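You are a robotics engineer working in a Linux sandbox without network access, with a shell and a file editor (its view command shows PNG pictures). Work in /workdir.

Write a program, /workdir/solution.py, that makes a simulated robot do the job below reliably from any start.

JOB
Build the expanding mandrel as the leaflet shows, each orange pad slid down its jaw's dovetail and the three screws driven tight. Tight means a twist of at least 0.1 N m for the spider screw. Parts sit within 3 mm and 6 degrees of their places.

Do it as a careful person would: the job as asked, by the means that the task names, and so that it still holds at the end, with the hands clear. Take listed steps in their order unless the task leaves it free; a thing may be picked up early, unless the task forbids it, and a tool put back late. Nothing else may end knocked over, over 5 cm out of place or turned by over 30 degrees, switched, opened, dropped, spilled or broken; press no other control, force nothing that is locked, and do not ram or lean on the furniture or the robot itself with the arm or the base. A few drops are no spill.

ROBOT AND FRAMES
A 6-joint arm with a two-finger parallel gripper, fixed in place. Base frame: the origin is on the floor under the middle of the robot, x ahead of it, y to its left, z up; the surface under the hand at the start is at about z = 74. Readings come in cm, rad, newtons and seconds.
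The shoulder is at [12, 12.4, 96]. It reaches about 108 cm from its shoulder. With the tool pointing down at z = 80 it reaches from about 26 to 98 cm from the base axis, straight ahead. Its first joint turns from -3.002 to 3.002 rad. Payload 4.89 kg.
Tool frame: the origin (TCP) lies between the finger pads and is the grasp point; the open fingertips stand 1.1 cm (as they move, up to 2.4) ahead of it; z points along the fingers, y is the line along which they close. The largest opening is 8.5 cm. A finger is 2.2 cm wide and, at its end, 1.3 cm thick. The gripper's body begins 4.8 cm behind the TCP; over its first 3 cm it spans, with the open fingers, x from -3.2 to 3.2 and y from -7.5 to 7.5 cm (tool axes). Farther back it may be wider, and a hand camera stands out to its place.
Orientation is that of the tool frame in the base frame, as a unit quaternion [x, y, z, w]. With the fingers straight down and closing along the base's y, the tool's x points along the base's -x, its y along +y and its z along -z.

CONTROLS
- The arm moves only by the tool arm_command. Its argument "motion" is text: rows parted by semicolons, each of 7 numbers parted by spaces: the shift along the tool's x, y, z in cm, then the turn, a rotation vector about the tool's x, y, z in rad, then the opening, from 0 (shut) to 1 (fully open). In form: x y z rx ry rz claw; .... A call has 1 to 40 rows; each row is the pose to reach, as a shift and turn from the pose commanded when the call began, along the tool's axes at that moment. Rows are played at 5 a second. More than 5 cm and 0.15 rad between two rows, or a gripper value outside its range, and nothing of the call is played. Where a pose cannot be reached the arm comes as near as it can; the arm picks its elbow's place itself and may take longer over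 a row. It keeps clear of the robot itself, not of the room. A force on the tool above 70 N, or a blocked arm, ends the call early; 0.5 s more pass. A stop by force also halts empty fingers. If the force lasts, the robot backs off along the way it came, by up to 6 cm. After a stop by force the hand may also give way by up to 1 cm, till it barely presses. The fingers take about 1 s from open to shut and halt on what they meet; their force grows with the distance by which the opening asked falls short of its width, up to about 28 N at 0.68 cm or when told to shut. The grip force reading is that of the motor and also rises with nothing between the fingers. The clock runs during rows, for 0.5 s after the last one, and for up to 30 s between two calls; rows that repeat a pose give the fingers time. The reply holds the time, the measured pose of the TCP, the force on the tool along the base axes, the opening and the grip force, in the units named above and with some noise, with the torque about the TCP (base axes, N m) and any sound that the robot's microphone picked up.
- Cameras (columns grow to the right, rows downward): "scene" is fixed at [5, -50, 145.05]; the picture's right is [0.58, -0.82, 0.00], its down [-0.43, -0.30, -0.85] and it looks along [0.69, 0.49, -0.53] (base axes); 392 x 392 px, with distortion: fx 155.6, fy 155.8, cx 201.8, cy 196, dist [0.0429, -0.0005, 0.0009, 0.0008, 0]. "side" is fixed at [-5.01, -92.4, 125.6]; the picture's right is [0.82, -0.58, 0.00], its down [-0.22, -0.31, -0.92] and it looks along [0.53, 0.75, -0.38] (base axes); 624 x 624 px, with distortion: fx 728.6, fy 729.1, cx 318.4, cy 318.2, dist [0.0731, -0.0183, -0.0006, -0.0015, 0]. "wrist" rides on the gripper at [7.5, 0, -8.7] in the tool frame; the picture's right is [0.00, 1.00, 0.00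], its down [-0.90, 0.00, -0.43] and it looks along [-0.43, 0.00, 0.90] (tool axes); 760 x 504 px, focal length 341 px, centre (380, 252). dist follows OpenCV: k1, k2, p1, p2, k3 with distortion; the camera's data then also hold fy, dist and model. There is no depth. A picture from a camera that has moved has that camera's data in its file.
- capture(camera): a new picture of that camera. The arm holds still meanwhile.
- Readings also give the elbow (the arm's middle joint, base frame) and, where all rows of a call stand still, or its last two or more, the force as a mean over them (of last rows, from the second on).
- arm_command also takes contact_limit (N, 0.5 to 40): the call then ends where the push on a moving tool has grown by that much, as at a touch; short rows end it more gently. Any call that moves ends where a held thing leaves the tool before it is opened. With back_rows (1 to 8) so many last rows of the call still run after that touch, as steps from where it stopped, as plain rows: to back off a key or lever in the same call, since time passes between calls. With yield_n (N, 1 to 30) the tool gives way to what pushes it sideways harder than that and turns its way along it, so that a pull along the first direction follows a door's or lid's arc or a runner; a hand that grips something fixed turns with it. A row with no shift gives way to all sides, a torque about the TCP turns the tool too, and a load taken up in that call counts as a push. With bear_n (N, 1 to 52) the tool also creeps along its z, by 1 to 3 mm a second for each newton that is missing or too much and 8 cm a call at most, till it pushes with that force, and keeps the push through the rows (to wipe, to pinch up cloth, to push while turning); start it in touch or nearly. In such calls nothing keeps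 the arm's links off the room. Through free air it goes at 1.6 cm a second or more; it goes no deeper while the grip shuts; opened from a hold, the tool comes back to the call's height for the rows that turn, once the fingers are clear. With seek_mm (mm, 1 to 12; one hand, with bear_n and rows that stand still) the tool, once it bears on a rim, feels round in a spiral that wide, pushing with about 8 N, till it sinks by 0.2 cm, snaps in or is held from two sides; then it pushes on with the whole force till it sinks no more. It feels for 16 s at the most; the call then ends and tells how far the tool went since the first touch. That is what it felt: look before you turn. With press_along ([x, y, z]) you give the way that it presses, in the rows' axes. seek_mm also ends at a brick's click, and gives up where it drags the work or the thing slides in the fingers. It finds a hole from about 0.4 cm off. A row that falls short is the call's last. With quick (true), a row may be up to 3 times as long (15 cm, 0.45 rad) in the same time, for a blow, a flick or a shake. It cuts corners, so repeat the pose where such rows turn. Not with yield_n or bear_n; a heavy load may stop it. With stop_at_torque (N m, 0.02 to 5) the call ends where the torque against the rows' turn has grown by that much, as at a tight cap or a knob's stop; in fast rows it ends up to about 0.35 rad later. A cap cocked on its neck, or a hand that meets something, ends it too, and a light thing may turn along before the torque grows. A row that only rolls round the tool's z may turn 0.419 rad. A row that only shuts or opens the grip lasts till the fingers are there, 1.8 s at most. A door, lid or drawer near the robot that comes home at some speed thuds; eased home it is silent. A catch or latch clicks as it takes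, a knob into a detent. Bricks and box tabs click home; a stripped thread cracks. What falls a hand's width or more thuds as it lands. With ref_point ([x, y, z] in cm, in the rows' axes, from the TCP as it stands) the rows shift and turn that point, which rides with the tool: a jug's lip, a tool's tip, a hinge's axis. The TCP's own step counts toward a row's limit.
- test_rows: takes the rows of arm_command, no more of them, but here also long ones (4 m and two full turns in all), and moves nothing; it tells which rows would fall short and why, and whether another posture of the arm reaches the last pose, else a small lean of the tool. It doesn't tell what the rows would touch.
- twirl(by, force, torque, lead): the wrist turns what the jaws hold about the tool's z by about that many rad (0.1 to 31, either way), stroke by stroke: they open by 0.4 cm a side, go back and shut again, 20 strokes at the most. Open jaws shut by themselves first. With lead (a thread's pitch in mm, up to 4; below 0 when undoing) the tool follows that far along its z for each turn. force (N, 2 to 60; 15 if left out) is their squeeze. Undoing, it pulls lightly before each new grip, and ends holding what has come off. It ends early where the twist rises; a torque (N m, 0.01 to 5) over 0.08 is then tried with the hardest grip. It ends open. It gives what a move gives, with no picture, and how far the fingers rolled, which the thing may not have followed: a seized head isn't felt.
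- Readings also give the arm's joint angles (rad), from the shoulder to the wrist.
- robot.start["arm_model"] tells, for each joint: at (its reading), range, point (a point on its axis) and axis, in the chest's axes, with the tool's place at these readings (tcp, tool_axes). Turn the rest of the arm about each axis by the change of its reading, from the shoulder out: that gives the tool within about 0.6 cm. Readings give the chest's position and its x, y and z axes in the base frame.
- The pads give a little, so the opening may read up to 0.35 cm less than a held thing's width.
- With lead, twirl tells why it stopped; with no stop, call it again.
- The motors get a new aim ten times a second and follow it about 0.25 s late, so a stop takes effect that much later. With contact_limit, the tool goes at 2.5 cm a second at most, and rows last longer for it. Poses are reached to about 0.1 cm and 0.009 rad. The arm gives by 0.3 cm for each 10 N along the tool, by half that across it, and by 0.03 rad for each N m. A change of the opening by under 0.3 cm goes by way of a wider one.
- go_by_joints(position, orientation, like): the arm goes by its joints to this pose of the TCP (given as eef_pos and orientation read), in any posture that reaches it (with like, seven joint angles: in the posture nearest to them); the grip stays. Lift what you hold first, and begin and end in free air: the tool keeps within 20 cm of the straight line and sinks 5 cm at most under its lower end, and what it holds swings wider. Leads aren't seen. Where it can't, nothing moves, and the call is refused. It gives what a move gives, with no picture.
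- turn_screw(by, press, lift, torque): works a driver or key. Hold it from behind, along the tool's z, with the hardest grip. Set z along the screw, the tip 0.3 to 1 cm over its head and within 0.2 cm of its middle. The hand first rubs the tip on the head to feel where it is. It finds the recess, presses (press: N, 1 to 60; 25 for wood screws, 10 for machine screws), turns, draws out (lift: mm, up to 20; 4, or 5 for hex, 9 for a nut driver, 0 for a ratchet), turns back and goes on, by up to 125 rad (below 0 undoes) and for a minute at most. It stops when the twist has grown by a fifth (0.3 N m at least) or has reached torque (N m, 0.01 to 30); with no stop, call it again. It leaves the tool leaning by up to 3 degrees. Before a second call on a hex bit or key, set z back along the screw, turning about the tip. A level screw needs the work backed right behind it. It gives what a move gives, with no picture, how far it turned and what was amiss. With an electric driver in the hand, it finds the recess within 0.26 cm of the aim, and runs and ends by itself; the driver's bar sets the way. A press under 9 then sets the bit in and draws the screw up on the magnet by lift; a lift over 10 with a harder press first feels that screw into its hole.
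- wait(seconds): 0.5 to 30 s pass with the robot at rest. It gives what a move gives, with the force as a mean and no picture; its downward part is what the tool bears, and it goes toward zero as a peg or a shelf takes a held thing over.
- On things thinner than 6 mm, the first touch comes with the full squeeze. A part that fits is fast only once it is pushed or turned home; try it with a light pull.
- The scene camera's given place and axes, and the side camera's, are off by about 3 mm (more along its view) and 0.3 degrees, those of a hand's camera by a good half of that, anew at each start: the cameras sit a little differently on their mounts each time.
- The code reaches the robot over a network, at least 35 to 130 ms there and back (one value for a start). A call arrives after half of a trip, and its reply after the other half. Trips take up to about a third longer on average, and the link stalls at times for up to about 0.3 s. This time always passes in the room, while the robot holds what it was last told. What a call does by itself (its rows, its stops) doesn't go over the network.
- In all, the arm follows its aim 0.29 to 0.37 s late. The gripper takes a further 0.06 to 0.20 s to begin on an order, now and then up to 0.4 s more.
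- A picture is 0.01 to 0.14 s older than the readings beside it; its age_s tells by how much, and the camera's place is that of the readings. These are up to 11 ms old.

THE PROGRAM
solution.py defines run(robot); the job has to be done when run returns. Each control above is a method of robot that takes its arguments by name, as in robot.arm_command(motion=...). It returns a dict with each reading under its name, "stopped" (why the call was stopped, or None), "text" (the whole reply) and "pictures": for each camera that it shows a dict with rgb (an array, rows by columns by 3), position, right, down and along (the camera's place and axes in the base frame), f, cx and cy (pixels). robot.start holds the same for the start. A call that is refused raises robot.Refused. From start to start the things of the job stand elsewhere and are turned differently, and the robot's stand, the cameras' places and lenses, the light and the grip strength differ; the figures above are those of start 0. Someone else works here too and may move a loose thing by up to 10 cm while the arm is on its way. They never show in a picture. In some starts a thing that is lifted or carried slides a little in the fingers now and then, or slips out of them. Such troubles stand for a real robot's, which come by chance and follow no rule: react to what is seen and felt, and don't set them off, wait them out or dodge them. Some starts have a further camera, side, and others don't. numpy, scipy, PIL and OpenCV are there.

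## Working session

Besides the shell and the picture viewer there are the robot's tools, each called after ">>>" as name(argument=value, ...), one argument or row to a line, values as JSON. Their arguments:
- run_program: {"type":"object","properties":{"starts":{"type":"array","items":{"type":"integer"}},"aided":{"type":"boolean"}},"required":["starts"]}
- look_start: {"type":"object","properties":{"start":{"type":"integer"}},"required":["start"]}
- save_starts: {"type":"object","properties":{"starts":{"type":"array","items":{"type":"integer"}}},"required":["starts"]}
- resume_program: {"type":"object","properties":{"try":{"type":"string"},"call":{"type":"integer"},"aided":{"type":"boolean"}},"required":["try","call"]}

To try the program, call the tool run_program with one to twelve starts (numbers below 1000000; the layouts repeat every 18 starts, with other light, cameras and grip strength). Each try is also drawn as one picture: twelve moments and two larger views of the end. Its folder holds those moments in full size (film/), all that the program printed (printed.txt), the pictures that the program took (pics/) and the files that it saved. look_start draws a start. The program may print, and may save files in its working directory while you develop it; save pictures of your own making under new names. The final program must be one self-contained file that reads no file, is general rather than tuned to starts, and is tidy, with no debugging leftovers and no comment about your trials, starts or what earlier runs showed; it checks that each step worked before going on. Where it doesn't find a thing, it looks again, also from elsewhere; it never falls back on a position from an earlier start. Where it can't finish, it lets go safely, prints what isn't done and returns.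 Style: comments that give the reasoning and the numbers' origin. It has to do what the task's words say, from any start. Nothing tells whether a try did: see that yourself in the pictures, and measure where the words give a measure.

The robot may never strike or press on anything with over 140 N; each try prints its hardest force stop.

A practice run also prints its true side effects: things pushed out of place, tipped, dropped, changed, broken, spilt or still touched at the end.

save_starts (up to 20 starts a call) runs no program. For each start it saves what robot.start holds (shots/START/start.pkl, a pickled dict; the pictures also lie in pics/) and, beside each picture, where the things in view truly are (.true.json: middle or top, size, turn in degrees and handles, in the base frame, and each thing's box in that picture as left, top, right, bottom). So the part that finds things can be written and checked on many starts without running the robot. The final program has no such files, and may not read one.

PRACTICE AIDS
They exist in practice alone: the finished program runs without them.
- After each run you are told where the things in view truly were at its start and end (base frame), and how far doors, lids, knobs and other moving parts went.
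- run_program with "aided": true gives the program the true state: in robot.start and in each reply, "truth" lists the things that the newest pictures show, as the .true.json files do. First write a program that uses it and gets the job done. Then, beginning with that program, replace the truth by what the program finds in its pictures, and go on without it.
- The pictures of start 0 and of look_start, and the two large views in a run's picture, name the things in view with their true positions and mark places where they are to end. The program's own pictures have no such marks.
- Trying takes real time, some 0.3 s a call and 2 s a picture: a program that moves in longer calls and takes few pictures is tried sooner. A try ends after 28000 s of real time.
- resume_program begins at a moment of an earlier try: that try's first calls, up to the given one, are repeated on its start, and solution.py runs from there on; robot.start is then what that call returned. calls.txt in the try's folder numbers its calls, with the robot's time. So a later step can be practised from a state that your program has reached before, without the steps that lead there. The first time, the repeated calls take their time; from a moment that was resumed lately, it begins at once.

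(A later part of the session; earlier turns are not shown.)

```bash
cd /workdir; cat src/40_arm.py src/50_plan.py
```

```text
# ---------------------------------------------------------------------------------------------
# The arm
# ---------------------------------------------------------------------------------------------

# Link lengths, as robot.start['arm_model'] gives them.
UPPER_ARM, FOREARM, SIDESTEP, WRIST_LINK, TOOL_LENGTH = 42.5, 39.22, 13.33, 10.0, 24.2
TOUCH = 3.0  # a push that is well over the sensor's noise and doesn't shift a part in the fingers


class Stopped(Exception):
    """A move through free air has ended early."""


class Arm:
    """Kinematics and moves. Rows count from the commanded pose, so that is kept as `aim`."""

    def __init__(self, robot):
        self.robot, model = robot, robot.start['arm_model']
        self.shoulder = np.add(robot.start['chest position'], model['point'][0])
        self.limits = np.delete(model['range'], 2, axis=0) + (0.06, -0.06)  # entry 2 is no joint
        self._read(robot.start)
        self.aim, self.opening = self.tool, FULLY_OPEN

    def _read(self, reply):
        self.reply, self.gap = reply, reply['finger_gap']
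        self.tool = pose(reply['eef_pos'], Rotation.from_quat(reply['orientation']).as_matrix())

    def posture(self, tool):
        """The six joint angles for a pose and points along the links; None if out of reach."""
        x, z = tool[:3, 0], tool[:3, 2]
        wrist = tool[:3, 3] - TOOL_LENGTH * z - self.shoulder
        swing = np.arctan2(wrist[1], wrist[0]) - np.arcsin(min(1, SIDESTEP / np.hypot(*wrist[:2])))
        out, side = turn(swing * UP).T[:2]
        link = unit(np.cross(z, side))
        end = wrist - WRIST_LINK * link - SIDESTEP * side
        span = np.linalg.norm(end)
        # Folded tighter or swung farther it meets itself; near full stretch or a straight wrist it is unsteady.
        if not 17 < span < UPPER_ARM + FOREARM - 0.3 or abs(z @ side) > 0.97 or abs(swing) > 2.3 \
                or min(wrist @ out, (wrist + TOOL_LENGTH * z) @ out) < 24:
            return None
        bend = np.arccos((span ** 2 - UPPER_ARM ** 2 - FOREARM ** 2) / (2 * UPPER_ARM * FOREARM))
        lean = np.arctan2(end @ out, end[2]) - np.arcsin(FOREARM * np.sin(bend) / span)
        angles = np.array([swing, lean, bend, lean + bend + np.arctan2(link[2], link @ out),
                           np.arccos(z @ side), np.arctan2(np.cross(x, link) @ z, -link @ x)])
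        if ((angles < self.limits[:, 0]) | (angles > self.limits[:, 1])).any():
            return None
        elbow = UPPER_ARM * (np.sin(lean) * out + np.cos(lean) * UP)
        heel = end + 4 * unit(end - elbow)  # the forearm's housing reaches past its last joint
        joints = np.array([elbow, heel, end + SIDESTEP * side, wrist, wrist + 6 * z])
        share = np.linspace(0, 1, 8)[:, None, None]
        return angles, (joints[:-1] + share * np.diff(joints, axis=0)).reshape(-1, 3) + self.shoulder

    def stance(self, tool):
        """Bearing and radius about the first joint, height, yaw and pitch of a pose."""
        x, y = tool[:2, 3] - self.shoulder[:2]
        return np.array([np.arctan2(y, x), np.hypot(x, y), tool[2, 3], *tool_angles(tool)])

    def tool_at(self, bearing, radius, height, yaw, pitch):
        x, y = self.shoulder[:2] + radius * np.array([np.cos(bearing), np.sin(bearing)])
        return pose((x, y, height), tool_axes(yaw, pitch))

    def sweep(self, start, goal, step):
        """Poses from one to the other, the way round that the last joint's range allows."""
        a, b = self.stance(start), self.stance(goal)
        rolls = [wrap(s[0] + np.pi - s[3] - np.arcsin(SIDESTEP / s[1])) for s in (a, b)]
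        change = b - a
        change[3] += 2 * np.pi * np.round((change[0] - rolls[1] + rolls[0] - change[3]) / (2 * np.pi))
        length = np.linalg.norm(change[:3] * (max(a[1], b[1]), 1, 1))
        count = int(max(length / step, np.hypot(*change[3:]) * 31 / step)) + 1  # 4.3 cm: 0.14 rad
        return [self.tool_at(*(a + change * k / count)) for k in range(1, count)] + [goal]

    def _rows(self, poses):
        steps = [inverse(self.aim) @ frame for frame in poses]
        return '; '.join(' '.join(f'{value:.6f}' for value in (
            *step[:3, 3], *turn_vector(step[:3, :3]), self.opening / FULLY_OPEN)) for step in steps)

    def play(self, poses, **options):
        """One call through these poses. True if it ran to its end."""
        start = self.aim
        self._read(self.robot.arm_command(motion=self._rows(poses), **options))
        stopped = self.reply['stopped'] or ''
        if "row's line" in stopped:  # at a touch, the aim stays on the line that it was following
            way = unit(poses[-1][:3, 3] - start[:3, 3])
            self.aim = shifted(start, way * (way @ (self.tool[:3, 3] - start[:3, 3])))
        elif stopped or 'out of reach' in self.reply['text']:
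            self.aim = self.tool
            if 'blocked' in stopped:
                raise Stopped(stopped)
        else:
            self.aim = poses[-1]
            return True
        return False

    def travel(self, corners):
        """Through free air, with a rest of 0.4 s at each corner, or the arm's lag would cut it."""
        poses = [frame for start, corner in zip([self.aim] + corners, corners)
                 for frame in self.sweep(start, corner, 4.3) + [corner] * 2][:-1]
        while poses:
            # A call has up to 40 rows, and its turns must stay short of half a turn.
            count = next((k for k, frame in enumerate(poses[:40])
                          if angle_between(self.aim, frame) > 2.8), 40)
            if not self.play(poses[:count]):
                raise Stopped(self.reply['stopped'] or 'out of reach')
            del poses[:count]

    def slide(self, goal, step, force=None):
        """A short straight move, ended by a push of `force`. True if it got there."""
        while True:
            way = goal[:3, 3] - self.aim[:3, 3]
            count = int(np.linalg.norm(way) / step) + 1
            poses = [shifted(goal, way * (k / count - 1)) for k in range(1, min(count, 39) + 1)]
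            if not self.play(poses + poses[-1:], **({'contact_limit': force} if force else {})):
                return False
            if count <= 39:
                return True

    def rise(self, height):
        return self.slide(shifted(self.aim, max(height, 0) * UP), 0.8)

    def come_down(self, goal, tolerance=0.05, point=(0, 0, 0)):
        """Straight down onto a pose from above it. False if something is touched on the way.

        Friction leaves the arm up to 0.3 cm off after a long move but under 0.1 cm after a short
        one, so the error of a point that rides with the tool is steered out in short steps.
        """
        def is_true():
            return np.linalg.norm((apply(self.tool, point) - apply(goal, point))[:2]) < tolerance

        top = self.aim[2, 3] - goal[2, 3]
        heights = [h for h in (top - 0.4, top - 0.8) if h > 0.7] + [0.4] * int(top > 0.5)
        for index, height in enumerate(heights + [0, 0.2, 0, 0.2, 0]):
            if index and height and is_true():
                continue
            if index:
                error = turn_vector(self.tool[:3, :3] @ self.aim[:3, :3].T)
                axes = turn(0.5 * error) @ self.aim[:3, :3]
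                spot = 0.3 * apply(self.aim, point) + 0.7 * apply(self.tool, point)
                self.aim = pose(spot - axes @ point, axes)
            drop = self.aim[2, 3] - goal[2, 3] - height
            if not self.slide(shifted(goal, height * UP), 0.35 if drop > 1 else 0.15, TOUCH):
                return False
            if height == 0 and is_true():
                break
        return True

    def grip(self, opening):
        """Set the fingers, and return the gap at which they come to rest."""
        self.opening = float(np.clip(opening, 0, FULLY_OPEN))
        self.play([self.aim] * 4)
        return self.gap

    def drive(self, tip, force, torque):
        """Push down along a vertical through `tip` for 7 s. True if the twist has ended it.

        The stop is armed against the rows' turn, so they creep clockwise by 1 mrad each.
        """
        down = -self.aim[2, :3]
        rows = '; '.join(' '.join(f'{value:.6f}' for value in (0, 0, 0, *(0.001 * k * down), 0))
                         for k in range(1, 37))
        self._read(self.robot.arm_command(
            motion=rows, bear_n=force, stop_at_torque=torque, press_along=down.tolist(),
            ref_point=apply(inverse(self.tool), tip).tolist()))
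        self.aim = self.tool
        return bool(self.reply['stopped'])


# ---------------------------------------------------------------------------------------------
# Planning paths and grasps
# ---------------------------------------------------------------------------------------------

# A way to pinch a thing, in its own frame. The fingers close along `axis` (None: any line across
# its z) on `spot`, which lies `bite` behind their tips; no tip may go lower than `floor` over
# what the thing stands on. Only an `exact` pinch leaves it known well enough to be fitted.
Pinch = namedtuple('Pinch', 'axis width spot bite floor exact')
PINCHES = {
    'spring': [Pinch(None, 2.4, (0, 0, 1.2), 0.4, 0.15, True),
               Pinch(UP, 1.8, (0, 0, 0.9), 0.3, 0.15, False)],
    # A jaw's exact pinch is shallow, or the gripper's outer links would land on the posts.
    'jaw': [Pinch(EY, 2.4, (-0.15, 0, 3.55), 0.6, 0.15, True),
            Pinch(EY, 2.4, (-0.2, 0, 2.4), 0.9, 0.15, False),
            Pinch(EX, 4.1, (0, 0, 2.6), 0.5, 0.15, False),
            Pinch(UP, 4.2, (-0.2, 0, 2.1), 0.5, 0.15, False)],
    'pad': [Pinch(EY, 4.2, (-0.1, 0, 2.4), 0.8, 0.15, True),
            Pinch(EX, 2.0, (0, 0, 2.1), 0.8, 0.15, False),
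            Pinch(UP, 3.4, (0.2, 0, 1.7), 0.5, 0.15, False)],
    'cone': [Pinch(None, 3.55, (0, 0, 3.2), 0.7, 2.45, True)],
    'spider': [Pinch(None, 3.5, (0, 0, 1.35), 0.6, EYE + 0.15, True)],
    'screw': [Pinch(None, 1.08, (0, 0, 1.6), 0.35, 0.08, True),
              Pinch(UP, 1.8, (0, 0, 0.9), 0.25, 0.08, False),
              Pinch(None, 0.7, (0, 0, 0.35), 0.2, 0.08, False)],  # the end of the shank
    'driver': [Pinch(EY, 4.15, (0, 0, 18.5), 1.4, 0.5, True),  # on its black patches
               Pinch(EX, 4.45, (0, 0, 18.5), 1.4, 0.5, True)],
}

AMPLE = 0.45  # room round the hand that covers all errors of pictures, models and arm
PITCHES = np.r_[-12:-5:1.5, -4:5, 6:13:1.5] / 10

# `held` is the thing in the tool's frame once the fingers have shut.
Grasp = namedtuple('Grasp', 'cost tool opening width held exact')
Plan = namedtuple('Plan', 'thing grasp places')


def grasps(thing, exact, facing, lean):
    """All ways to take hold of a thing, the plainest first: pitched by `lean`, square on, wide open."""
    found, axes, stand = [], thing.pose[:3, :3], thing.bottom
    for pinch in PINCHES[thing.kind]:
        # Fingers that close a little askew swing the thing square, which widens the choice.
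        skews = np.arange(-2, 3) * 0.25
        if pinch.axis is None and abs(axes[2, 2]) > (0.9 if exact else 0.6):
            lines, skews = unit(np.cross(circle(1, 0, sides=24), axes[:, 2])), [0.0]
        else:
            line = unit(np.cross(UP, axes[:, 2])) if pinch.axis is None else axes @ pinch.axis
            lines = [line, -line] if abs(line[2]) < 0.35 and (pinch.exact or not exact) else []
        spot, reach = apply(thing.pose, pinch.spot), tip_depth(pinch.width) - pinch.bite
        for line, skew, pitch in product(lines, [0.0] if exact else skews, PITCHES):
            yaw = np.arctan2(line[0], -line[1])
            frame = tool_axes(yaw + skew, pitch)
            swing = turn(skew * UP) @ turn(np.arcsin(line[2]) * unit(np.cross(UP, line)))
            squared = pose(spot, swing) @ shifted(thing.pose, -spot)
            for aside in (0.0, -0.5, 0.5, -0.78, 0.78):
                tool = pose(spot - frame @ (aside, 0, reach), frame)
                lowest = apply(tool, (np.sign(-frame[2, 0]) * 1.1, 0, reach + pinch.bite))[2]
                tool = shifted(tool, max(0.0, stand + pinch.floor - lowest) * UP)
                x, _, z = apply(inverse(tool), spot)
                if abs(x) < 0.85 and z < reach + pinch.bite - 0.2:  # the spot is still on the pads
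                    cost = (2 * abs(abs(pitch) - lean) + 4 * abs(skew) + 2.2 * aside ** 2
                            + 0.5 * (pinch.axis is EX) + 0.05 * abs(wrap(yaw - facing)))
                    held = thing.at(inverse(tool) @ squared)
                    found += [Grasp(cost + extra, tool, pinch.width + slack + 4 * abs(skew),
                                    pinch.width, held, exact)
                              for slack, extra in ((1.3, 0), (0.6, 0.7))]
    return sorted(found, key=lambda grasp: grasp.cost)


def over_floor(tool, hand, floor):
    """The hand's room over a floor; the fingertips are meant to come down to it, so they get more."""
    return (apply(tool, hand.corners)[:, 2] + 0.5 * (hand.corners[:, 2] > 0.4)).min() - floor


class Room:
    """Tells how much room the hand, what it holds and the arm have among things and a floor."""

    def __init__(self, arm, things, floor=TABLE):
        self.arm, self.things, self.floor = arm, things, floor
        self.points = [apply(thing.pose, thing.shape.skeleton) for thing in things]
        self.low = np.array([points.min(0) for points in self.points]).reshape(-1, 3)
        self.high = np.array([points.max(0) for points in self.points]).reshape(-1, 3)

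    def _near(self, points, reach):
        """Pairs of a thing's number and those of the points that come within reach of its box."""
        close = ((points.min(0) < self.high + reach) & (points.max(0) > self.low - reach)).all(1)
        for k in np.flatnonzero(close):
            near = ((points < self.high[k] + reach) & (points > self.low[k] - reach)).all(1)
            yield k, points[near]

    def _depth(self, k, points):
        thing = self.things[k]
        return thing.shape.clearance(apply(inverse(thing.pose), points)).min(initial=np.inf)

    def clearance(self, tool, opening, held=None, enough=1.5):
        """The least gap, up to `enough`; below zero if something is hit or out of reach."""
        posture = self.arm.posture(tool)
        if posture is None:
            return -1.0
        links, girth = posture[1], 6.0  # the joints' housings have a radius of up to 5.5 cm
        least = min(enough, links[:, 2].min() - TABLE - girth,
                    *[self._depth(k, near) - girth for k, near in self._near(links, girth + enough)])
        hand = hand_shape(round(min(opening, FULLY_OPEN), 1))
        least = min(least, over_floor(tool, hand, self.floor))
        for frame, shape in [(tool, hand)] + ([(tool @ held.pose, held.shape)] if held else []):
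            points = apply(frame, shape.skeleton)
            if shape is not hand:
                least = min(least, points[:, 2].min() - self.floor)
            for k, near in self._near(points, enough):
                if least < 0:
                    break
                local = apply(inverse(frame), self.points[k])
                local = local[((local > shape.corners.min(0) - least)
                               & (local < shape.corners.max(0) + least)).all(1)]
                least = min(least, self._depth(k, near), shape.clearance(local).min(initial=np.inf))
        return least

    def way_down(self, tool, opening, least):
        """The hand's clearance on the last 6 cm straight down to a pose, given up under `least`."""
        room = 1.0
        for height in np.arange(0, 6.1, 1.0):
            room = min(room, self.clearance(shifted(tool, height * UP), opening, None, room))
            if room < least:
                break
        return room

    def hover(self, tool, opening, held=None):
        """The lowest pose straight over this one that has ample room, or else the roomiest."""
        best, most = tool, -1.0
        for height in np.arange(1.5, 20, 0.75):
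            above = shifted(tool, height * UP)
            room = self.clearance(above, opening, held)
            if room > most + 0.1:
                best, most = above, room
            if most > 1.3 or self.arm.posture(above) is None:
                break
        return best

    def _is_free(self, corners, opening, held, margin):
        for start, goal in zip(corners, corners[1:]):
            poses = self.arm.sweep(start, goal, 1.5)
            postures = [self.arm.posture(frame) for frame in poses]
            if any(posture is None for posture in postures) or abs(
                    np.diff([posture[0] for posture in postures], axis=0)).max(initial=0) > 0.35:
                return False
            if any(self.clearance(frame, opening, held, margin) < margin for frame in poses):
                return False
        return True

    def _raised(self, tool, height, inward, upright):
        """The pose at a travel height, drawn in toward the robot as far as the reach demands."""
        bearing, radius, z, yaw, pitch = self.arm.stance(tool)
        for closer in np.arange(inward, 50, 2.0):
            raised = self.arm.tool_at(bearing, max(radius - closer, 38), max(z, height), yaw,
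                                      0 if upright else pitch)
            if self.arm.posture(raised) is not None:
                return raised
        return tool

    def _over(self, start, goal, is_free):
        """Up, across and down, as low as may be so that a slip does little harm."""
        for inward, height in product((0, 15), np.arange(TABLE + 6, TABLE + 46, 3.0)):
            corners = [start, self._raised(start, height, 0, False)]
            if inward:
                corners += [self._raised(frame, height, inward, True) for frame in (start, goal)]
            corners += [self._raised(goal, height, 0, False), goal]
            if is_free(corners):
                return corners
        return None

    def _way_out(self, tool, is_free):
        """Out of a tight spot toward the robot, by a best-first search in small steps."""
        origin, steps = self.arm.stance(tool), np.array([0.04, 3, 3, 0.3, 0.15])
        queue, tried = [(0.0, 0, (0,) * 5, [tool])], set()
        while queue and len(tried) < 600:
            _, _, node, corners = heapq.heappop(queue)
            if node not in tried and (tried.add(node) or is_free(corners[-2:])):
                if origin[1] + steps[1] * node[1] < 58:  # nearer than driver and leaflet
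                    return corners
                for k, move in enumerate(np.vstack([np.eye(5, dtype=int), -np.eye(5, dtype=int)])):
                    new = node + move
                    heapq.heappush(queue, (new[1] + 0.3 * abs(new).sum(), 10 * len(tried) + k, tuple(new),
                                           corners + [self.arm.tool_at(*(origin + steps * new))]))
        return None

    def route(self, start, goal, opening, held=None):
        """The corners of a free path; None if there is none."""
        def is_free(path):
            return self._is_free(path, opening, held, margin)

        ends = min(self.clearance(frame, opening, held) for frame in (start, goal))
        margin = np.clip(ends - 0.2, 0.1, 1.2)
        corners = self._over(start, goal, is_free)
        if corners is None:
            margin = min(margin, 0.6)
            back = self._way_out(goal, is_free)
            out = back and self._way_out(start, is_free)
            across = out and self._over(out[-1], back[-1], is_free)
            if not across:
                return None
            corners, rest = [start], out + across + back[::-1]
            while rest:  # cut out the corners that aren't needed
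                k = next((k for k in range(min(len(rest) - 1, 8), 0, -1)
                          if is_free([corners[-1], rest[k]])), 0)
                corners, rest = corners + [rest[k]], rest[k + 1:]
        return [b for a, b in zip(corners, corners[1:]) if abs(a - b).max() > 0.02] or [goal]


def plan_move(arm, things, thing, choices, exact, least=0.03):
    """The plainest grasp with which a thing can be taken to one place out of each choice.

    A place is a pose of the thing. The first plan with 0.45 cm of room round the fingers is
    taken; failing that, the roomiest with 0.12 cm, which is what pictures and arm are good to.
    """
    others = Room(arm, [other for other in things if other is not thing])
    itself, best, most = Room(arm, [thing]), None, 0.12
    # To tip a thing over, the hand leans half of the way at either end; a screw is too flat for that.
    tips = thing.kind != 'screw' and any(abs(p[2, 2] - thing.pose[2, 2]) > 0.5 for p in choices[0][:1])
    for grasp in grasps(thing, exact, tool_angles(arm.aim)[0], 0.75 * tips):
        if most > AMPLE or best and grasp.cost > best.grasp.cost + 1.5:
            break
        room = others.way_down(grasp.tool, grasp.opening, most)
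        if room > most and itself.way_down(grasp.tool, grasp.opening, 0.1) >= 0.1:
            places = [best_place(others, grasp, places, least) for places in choices]
            if all(place is not None for place in places):
                best, most = Plan(thing, grasp, places), room + 0.05
    return best


def best_place(room, grasp, places, least):
    """Of the places with room for the hand, that with least tilt, stretch, roll and way."""
    options, roll = [], room.arm.posture(grasp.tool)[0][5]
    tools = [place @ inverse(grasp.held.pose) for place in places]
    # The places differ only by level shifts and turns, so one tells the hand's tilt and height.
    if not tools or abs(tools[0][2, 1]) > 0.02 or tools[0][2, 2] > 0.05 or over_floor(
            tools[0], hand_shape(round(release_gap(grasp), 1)), TABLE) < least:
        return None
    for place, tool in zip(places, tools):
        posture = room.arm.posture(tool)
        if posture is not None:
            bend, new_roll = posture[0][[2, 5]]
            options.append((6 * tool[2, 2] - 3 * min(bend, 0.6) + abs(new_roll - roll) / 3
                            + distance(tool, grasp.tool) / 15 + 5 * max(abs(new_roll) - 2.7, 0), place, tool))
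    options.sort(key=lambda option: option[0])
    return next((place for _, place, tool in options[:12]
                 if room.way_down(tool, release_gap(grasp), least) >= least), None)


def release_gap(grasp):
    """Enough to let go; the fingers then still pass between a jaw and the posts."""
    return grasp.width + 0.45
```

```bash
cd /workdir; sed -n 1,370p src/60_job.py
```

```text
# ---------------------------------------------------------------------------------------------
# The job
# ---------------------------------------------------------------------------------------------

SPRING_DROP = 0.8  # the spring is let go this high, or the gripper's palm would meet the spindle
# For each kind: how far over its seat it first meets anything, and how far over its seat it may
# be let go. Spring and cone slide down the spindle by themselves once they are well onto it.
SEATING = {'spring': (SPINDLE - PLATE - SPRING_DROP, 3.0), 'jaw': (RIM - PLATE, 0.25),
           'pad': (3.4, 1.7), 'cone': (6.3, 3.0), 'spider': (SPINDLE - POST, 0.3),
           'screw': (0.8, 0.3), 'driver': (HOLDER - 0.5, 1.5)}
# Shifts in a part's own x and y by which it feels for an opening; the fits have 0.1 cm of play.
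NUDGES = np.array([(0, 0), (0.12, 0), (-0.12, 0), (0, 0.1), (0, -0.1),
                   (0.24, 0), (-0.24, 0), (0, 0.2), (0, -0.2)])
# Where the bit feels for a screw's recess, which takes it from within 0.18 cm.
PROBES = np.vstack([np.zeros(3), circle(0.15, 0, sides=4), np.zeros(3), circle(0.3, 0, sides=6)])
PUSH = 8.0  # overcomes the friction of a sliding fit; from 10 N on a part tips in the fingers
PAD_OFFSET = 2.55  # from a jaw's middle to its pad's, with the groove clear of the rail's top
SCREW_SET, BIT_HOME = POST - 0.18, POST + EYE + 0.02  # a started screw's tip; the bit in a tight one
HEAD_TOP = 0.9  # how far over BIT_HOME the bit is when it rests on top of a started screw
TALLEST_PART = 4.3

# A picture of the base, with the tool's pose and opening and the parts that were then fitted.
Record = namedtuple('Record', 'picture tool opening fitted')


def seat(kind, place):
    """Where a part ends that is let go at a place."""
    return shifted(place, -SPRING_DROP * (kind == 'spring') * UP)


class Job:
    def __init__(self, robot):
        self.robot, self.arm, self.world = robot, Arm(robot), World()
        self.lens = robot.start['pictures']['wrist']
        self.mount = inverse(self.arm.tool) @ camera_pose(self.lens)
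        self.mount_error, self.tint = np.zeros(6), None
        self.held = None  # the Grasp of what is in the hand
        self.driver_home = None  # the driver's pose in its block
        self.slack = [0, 1, 2]  # the posts whose screws are yet to be driven
        self.records = []
        self.astray = 0  # how often yet to look on the base for a part that went astray

    # ---- Moving and looking -----------------------------------------------------------------

    def airspace(self):
        """Paths stay over the height of a part, as one may have been moved out of sight."""
        return Room(self.arm, self.world.things(), TABLE + TALLEST_PART)

    def hand(self):
        """The hand's opening, and what it holds."""
        return (self.arm.gap, self.held.held) if self.held else (self.arm.opening, None)

    def go(self, goal):
        """Travel to a pose. False, with no move, if there is no free path."""
        corners = self.airspace().route(self.arm.aim, goal, *self.hand())
        if corners is not None:
            self.arm.travel(corners)
        return corners is not None

    def hover(self, tool):
        return self.airspace().hover(tool, *self.hand())

    def withdraw(self):
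        """Straight up, till the hand is clear of everything."""
        if self.airspace().clearance(self.arm.aim, *self.hand()) < 1:
            if not self.arm.rise(self.hover(self.arm.aim)[2, 3] - self.arm.aim[2, 3]):
                raise Stopped(self.arm.reply['stopped'] or 'out of reach')

    def free_pixels(self, gap):
        hand = Thing('hand', pose(), shape=hand_shape(round(min(gap, FULLY_OPEN), 1)))
        return Camera(self.lens, self.mount).unhidden(hand)

    def picture(self):
        picture = self.robot.capture(camera='wrist')['pictures']['wrist']
        if self.tint is None:
            self.tint = find_bench(picture)[0]
        return View(picture, self.tint, self.free_pixels(self.arm.gap), self.mount_error)

    def look(self, points, reach, shun, but=()):
        """A picture of the points from about `reach` cm, and from another side than those shunned.

        The side that it takes is added to `shun`.
        """
        self.withdraw()
        room, things, free = self.airspace(), self.world.things(but), self.free_pixels(self.arm.gap)
        facing, options = tool_angles(self.arm.aim)[0], []
        for veer, pitch, farther in product(np.arange(-5, 7) * np.pi / 6, (0, 0.35, 0.7), (1, 1.3, 1.7)):
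            camera = pose(axes=tool_axes(facing + veer, pitch)) @ self.mount
            ray = camera[:3, :3] @ unit(np.array([0, -0.12, 1]))  # a little over the fingers
            camera[:3, 3] = points.mean(0) - farther * reach * ray
            tool = camera @ inverse(self.mount)
            if self.arm.posture(tool) is not None:
                seen = Camera(self.lens, camera, free).shows(points)
                seen[seen] = ~hidden(things, camera[:3, 3], points[seen])
                # A thing stands out best against the bare bench.
                backed = hidden(things, camera[:3, 3], 1.3 * points[seen] - 0.3 * camera[:3, 3])
                cost = (0.15 * abs(veer) + pitch + 1.5 * farther
                        - (4 * seen.sum() - 0.7 * backed.sum()) / len(points))
                cost += 2 * sum(abs(wrap(facing + veer - yaw)) < 1.3 for yaw in shun)
                options.append((cost, tool))
        for _, tool in sorted(options, key=lambda option: option[0]):
            if min(room.clearance(tool, gap) for gap in (0, 4, FULLY_OPEN)) > 1.2 and self.go(tool):
                shun.append(tool_angles(tool)[0])
                return self.picture()
        return None

    def look_at(self, thing, shun, farther=1.0):
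        points = apply(thing.pose, thing.shape.skeleton)
        upper = points[points[:, 2] > thing.middle[2] - 0.5]
        reach = farther * max(21, 2.8 * thing.shape.radius)  # 21 cm: 16 px to the cm
        return self.look(upper[::len(upper) // 60 + 1], reach, shun, [thing])

    def record(self, view):
        self.records.append(
            Record(view.picture, self.arm.aim, self.arm.opening, list(self.world.fitted)))

    # ---- Finding things ---------------------------------------------------------------------

    def scan(self, veer, bearing):
        """Pictures from high over the bench at a bearing, out to its left end and back to its right.

        The camera looks ahead, so the arm goes only where it has seen the bench go on.
        """
        arm, world, views = self.arm, self.world, []
        height, radii = TABLE + 44, np.arange(30, 121, 5.0)  # well over the driver and the leaflet
        arm.rise(height - arm.aim[2, 3])
        for side in (1, -1):
            for bearing in bearing + side * 0.45 * np.arange(7):
                line = np.array([arm.tool_at(bearing, r, TABLE, 0, 0)[:3, 3] for r in radii])
                bench = radii[on_map(world.inset, line) > 0]
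                radius = np.clip(np.median(np.r_[bench, 66]), 48, 74)
                tool = arm.tool_at(bearing, radius, height, bearing - side * veer, -0.1)
                if views and (len(bench) < 5 or bench.min() > 80 or arm.posture(tool) is None):
                    bearing -= side * 0.45
                    break
                arm.travel([tool])
                views.append(self.picture())
                world.map_bench(views[-1])
        return views

    def find_fixtures(self):
        """Find base, driver and leaflet, and calibrate the camera on the base."""
        world, views = self.world, []
        bearing = self.arm.stance(pose(find_bench(self.robot.start['pictures']['scene'])[1]))[0]
        finders = {'base': world.add_base, 'driver': world.add_holder, 'leaflet': world.add_leaflet}
        for veer in (1.7, 2.5, 1.0):
            views += self.scan(veer, bearing)
            if all(name in world.fixed or find(views) for name, find in finders.items()):
                break
        else:
            raise Failure(f'the {next(n for n in finders if n not in world.fixed)} is not to be seen')
        # From opposite sides an error of the mount shifts the base opposite ways.
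        base, shun, close = world.fixed['base'], [], []
        for view in filter(None, (self.look_at(base, shun, far) for far in (1.0, 0.75, 1.0, 0.75))):
            close.append(view)
            self.record(view)
        plate, others = Thing('plate', base.pose), [world.fixed['driver']]
        error = calibrate(close + views, plate, others, self.mount_error)
        base.pose = plate.pose
        world.turn_base(close)
        self.mount_error = calibrate(close + views, base, others, error)
        for view in close + self.measure_holder():
            world.see(view)

    def measure_holder(self):
        """Close pictures of the driver's block from two sides; the bit stands in its middle."""
        holder, driver, shun = self.world.fixed['holder'], self.world.fixed['driver'], []
        views = [view for view in (self.look_at(holder, shun, 1.2) for _ in range(2)) if view]
        others = self.world.things([holder])
        if not views or [fit(views, holder, reach, others) for reach in (2.0, 0.8)][-1] < 0.4:
            raise Failure("the driver's block can't be made out")
        driver.pose = shifted(holder.pose, 0.5 * UP)
        turn_driver(views, driver, 2)
        self.driver_home = driver.pose
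        return views

    def search_bench(self, kinds, focus):
        """Look at the stretches not yet seen well, nearest the focus first, till none is missing."""
        world = self.world
        self.withdraw()
        self.arm.opening = FULLY_OPEN  # open fingers hide least
        within = np.linalg.norm(CELLS[..., :2] - self.arm.shoulder[:2], axis=2) < 108
        nearness = np.exp(-np.linalg.norm(CELLS[..., :2] - focus[:2], axis=2) / 25)
        for sight, width in ((7.5, 2), (11, 1)):  # px to the cm, and the narrowest strip that counts
            shun = []
            for _ in range(30):
                if not set(kinds) & set(world.missing()):
                    return
                unseen = within & (world.inset > 1) & (world.sight < sight) & (world.room_left() > 0.8)
                worth = cv2.GaussianBlur(np.float32(opened(unseen, width)), (0, 0), 7) * nearness * unseen
                if worth.max() < 1e-3:
                    break
                away = np.linalg.norm(CELLS - CELLS.reshape(-1, 3)[worth.argmax()], axis=2)
                points = CELLS[unseen & (away < 140 / sight)] + UP
                view = self.look(points[::len(points) // 150 + 1], 0.72 * self.lens['f'] / sight, shun)
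                if view is not None:
                    world.see(view)
                if view is None or len(shun) > 1 or world.sight[away == 0] >= sight:
                    world.sight[away < 3], shun = np.maximum(world.sight[away < 3], sight), []

    def examine(self, thing):
        """Measure a loose thing from close by. False if it isn't there.

        One side will do for what stands upright. What seems to lie, or has given trouble, may be
        half hidden or propped on something, so it is looked at from three.
        """
        world, shun, views = self.world, [], []
        for farther in (1.0, 1.2, 1.0):
            view, thing.sight = self.look_at(thing, shun, farther), 0.0
            views += [view] * (view is not None)
            if view and not (thing.rest or thing.tries > 2 or world.may_lean(thing.kind, thing.middle)):
                world.see(view)
                if thing not in world.loose or thing.sight > 0 and not thing.rest:
                    break
        else:
            if not views or not world.settle(views, thing):
                world.loose.remove(thing)
            for view in views:
                world.see(view)
        if thing not in world.loose:
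            world.doubt(thing.middle, 15)  # a thing may be moved by 10 cm
        return thing in world.loose

    def choose(self, kind):
        """The next loose part of a kind, after a search if none is known.

        Those nearest the base go first, since the growing mandrel leaves them ever less room.
        Those that lie go later, when there is more room to stand them up.
        """
        world, focus, base = self.world, self.arm.aim[:3, 3], self.world.fixed['base']
        for _ in range(2):
            if not any(thing.kind == kind and thing.tries < DOUBTFUL for thing in world.loose):
                self.search_bench([kind], focus)
            known = [thing for thing in world.loose if thing.kind == kind]
            if known:
                return min(known, key=lambda t: (t.tries + 0.5 * bool(t.rest), distance(t.pose, base.pose)))
            world.doubt(focus, 200)
        raise Failure(f'a {kind} is not to be found')

    def find_on_base(self, kind):
        """A part of this kind that lies on the base or on the fitted parts, if there is one."""
        world, evidence, shun = self.world, [], []
        base, others = world.fixed['base'], [world.fixed['base']] + world.fitted
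        self.withdraw()
        for record in [r for r in self.records if set(r.fitted) <= set(world.fitted)][-6:]:
            self.arm.opening = record.opening
            if self.go(record.tool):
                view = self.picture()
                before = View(record.picture, self.tint, view.free, self.mount_error)
                newer = view.cover(set(world.fitted) - set(record.fitted), 0.3)
                evidence.append((view, changes(before, view) * ~newer))
        hull = evidence and Hull(kind, evidence, base, others)
        if not hull or hull.is_empty:
            return None
        guesses, self.arm.opening = hull.guesses(), FULLY_OPEN
        world.fixed[kind] = guesses[0]  # the hand has to keep clear of it
        close = [view for view in (self.look_at(guesses[0], shun) for _ in range(3)) if view]
        del world.fixed[kind]
        views = close + [view for view, _ in evidence]
        thing = best_guess(views, [(refine(views, t, others, FREE), t) for t in guesses], others)
        # What lies on the bench beside the base is left to the search of the bench.
        if thing and np.linalg.norm((thing.middle - base.middle)[:2]) < PLATE_RADIUS + 2 and not any(
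                np.linalg.norm(thing.middle - other.middle) < 1.5 for other in world.loose):
            return thing
        return None

    # ---- Taking and putting -----------------------------------------------------------------

    def is_in_place(self, thing):
        """A last look from over the thing: someone may have moved it meanwhile."""
        view, now = self.picture(), thing.at(thing.pose)
        evidence = self.world.evidence(view, thing.shape.colour, [thing])
        support = fit([view], now, 0.5, self.world.things([thing]))
        spot = PINCHES[thing.kind][0].spot
        shift = np.linalg.norm(apply(now.pose, spot) - apply(thing.pose, spot))
        # This one steep view can mislead, so it counts for less against repeated measurements.
        return agreement(view, thing, evidence)[1] < 0.35 and (
            support < 0.5 or shift < 0.25 * max(thing.tries, 1))

    def take(self, plan):
        """Grip a thing. False, with the hand empty and clear, if that fails."""
        arm, grasp = self.arm, plan.grasp
        arm.opening = grasp.opening
        if not self.go(self.hover(grasp.tool)) or (
                plan.thing in self.world.loose and not self.is_in_place(plan.thing)):
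            return False
        arm.come_down(grasp.tool, 0.1)
        # The fingers centre the thing between them; along them it stays where it was.
        short = (inverse(arm.tool) @ grasp.tool)[:3, 3] * (1, 0, 1)
        # To be put aside, it only has to be held somehow.
        depth, spread = (0.3, 0.35) if grasp.exact else (0.5, 0.4 * grasp.width)
        if np.linalg.norm(short) > depth or abs(arm.grip(0) - grasp.width) > spread:
            arm.grip(grasp.opening)
            self.withdraw()
            return False
        self.held = grasp._replace(width=arm.gap, held=grasp.held.at(shifted(grasp.held.pose, short)))
        self.world.remove(plan.thing)
        self.draw_clear()
        return True

    def draw_clear(self):
        """What reaches under the edge of the base's plate is drawn out before it is lifted."""
        arm, held, base = self.arm, self.held.held, self.world.fixed['base']
        points = apply(arm.tool @ held.pose, held.shape.skeleton) - base.pose[:3, 3]
        nearest = min(points * (1, 1, 0), key=np.linalg.norm)
        under = PLATE_RADIUS + 0.2 - np.linalg.norm(nearest)
        if under > 0 and points[:, 2].min() < 1:
            arm.slide(shifted(arm.aim, under * unit(nearest) + 0.2 * UP), 0.15, PUSH)

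    def check_grip(self):
        if self.arm.gap < self.held.width - 0.4:
            raise Stopped('the fingers are empty')

    def carry(self, place):
        """Bring what is held over a place, and return the tool's pose for that place."""
        goal = place @ inverse(self.held.held.pose)
        self.withdraw()
        arrived = self.go(self.hover(goal))
        self.check_grip()
        return goal if arrived else None

    def release(self, place):
        """Let go of what is held, now at that place, and lift the hand clear of it."""
        thing = self.held.held.at(place)
        self.arm.rise(0.05)  # takes the push off
        self.arm.grip(release_gap(self.held))
        self.held = None
        self.world.add(thing)
        self.withdraw()
        return thing

    def insert(self, place):
        """Lower what is held into its place by feel. How far over its seat it ends, or None."""
        arm, held = self.arm, self.held.held
        entry, slack = SEATING[held.kind]
        goal = self.carry(place)
        if goal is None:
            return None
        arm.come_down(shifted(goal, (entry + 0.3) * UP), point=held.pose[:3, 3])
        for count, nudge in enumerate(NUDGES * (2.5 if held.kind == 'driver' else 1)):  # its tip is 18 cm from the grip
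            aim = shifted(goal, place[:3, :2] @ nudge)
            if any(nudge):
                arm.rise(goal[2, 3] + entry + 0.15 - arm.aim[2, 3])
                arm.slide(shifted(aim, (arm.aim[2, 3] - aim[2, 3]) * UP), 0.15, TOUCH)
            # A long fit is only pushed on once a light touch has found its mouth.
            if entry < 1:
                arm.slide(shifted(aim, -0.4 * UP), 0.1, TOUCH)
            elif arm.slide(shifted(aim, (entry - 0.45) * UP), 0.1, TOUCH):
                arm.slide(shifted(aim, -0.4 * UP), 0.15, PUSH)
            self.check_grip()
            # A jaw that stays short under the rim's top, nudged every way, has slid in the fingers.
            if arm.tool[2, 3] - goal[2, 3] < (0.54 if held.kind == 'jaw' and count > 3 else slack):
                return arm.tool[2, 3] - goal[2, 3]
        return None

    def press_home(self, pad):
        """Push a pad down with the shut fingertips. True if its top is then where it should be."""
        arm = self.arm
        top = apply(pad.pose, (0.3, 0, 3.4 + tip_depth(0)))
        goal = pose(top, tool_axes(tool_angles(arm.aim)[0]))
        arm.opening = 0.0
        if not self.go(self.hover(shifted(goal, 1.5 * UP))):
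            return False
        arm.grip(0)
        arm.slide(shifted(goal, -0.4 * UP), 0.15, PUSH)
        return abs(arm.tool[2, 3] - goal[2, 3]) < 0.25

    @staticmethod
    def ways_to_lie(thing):
        """How to put a thing down, best first: upright, or half of the way there, or as it is."""
```

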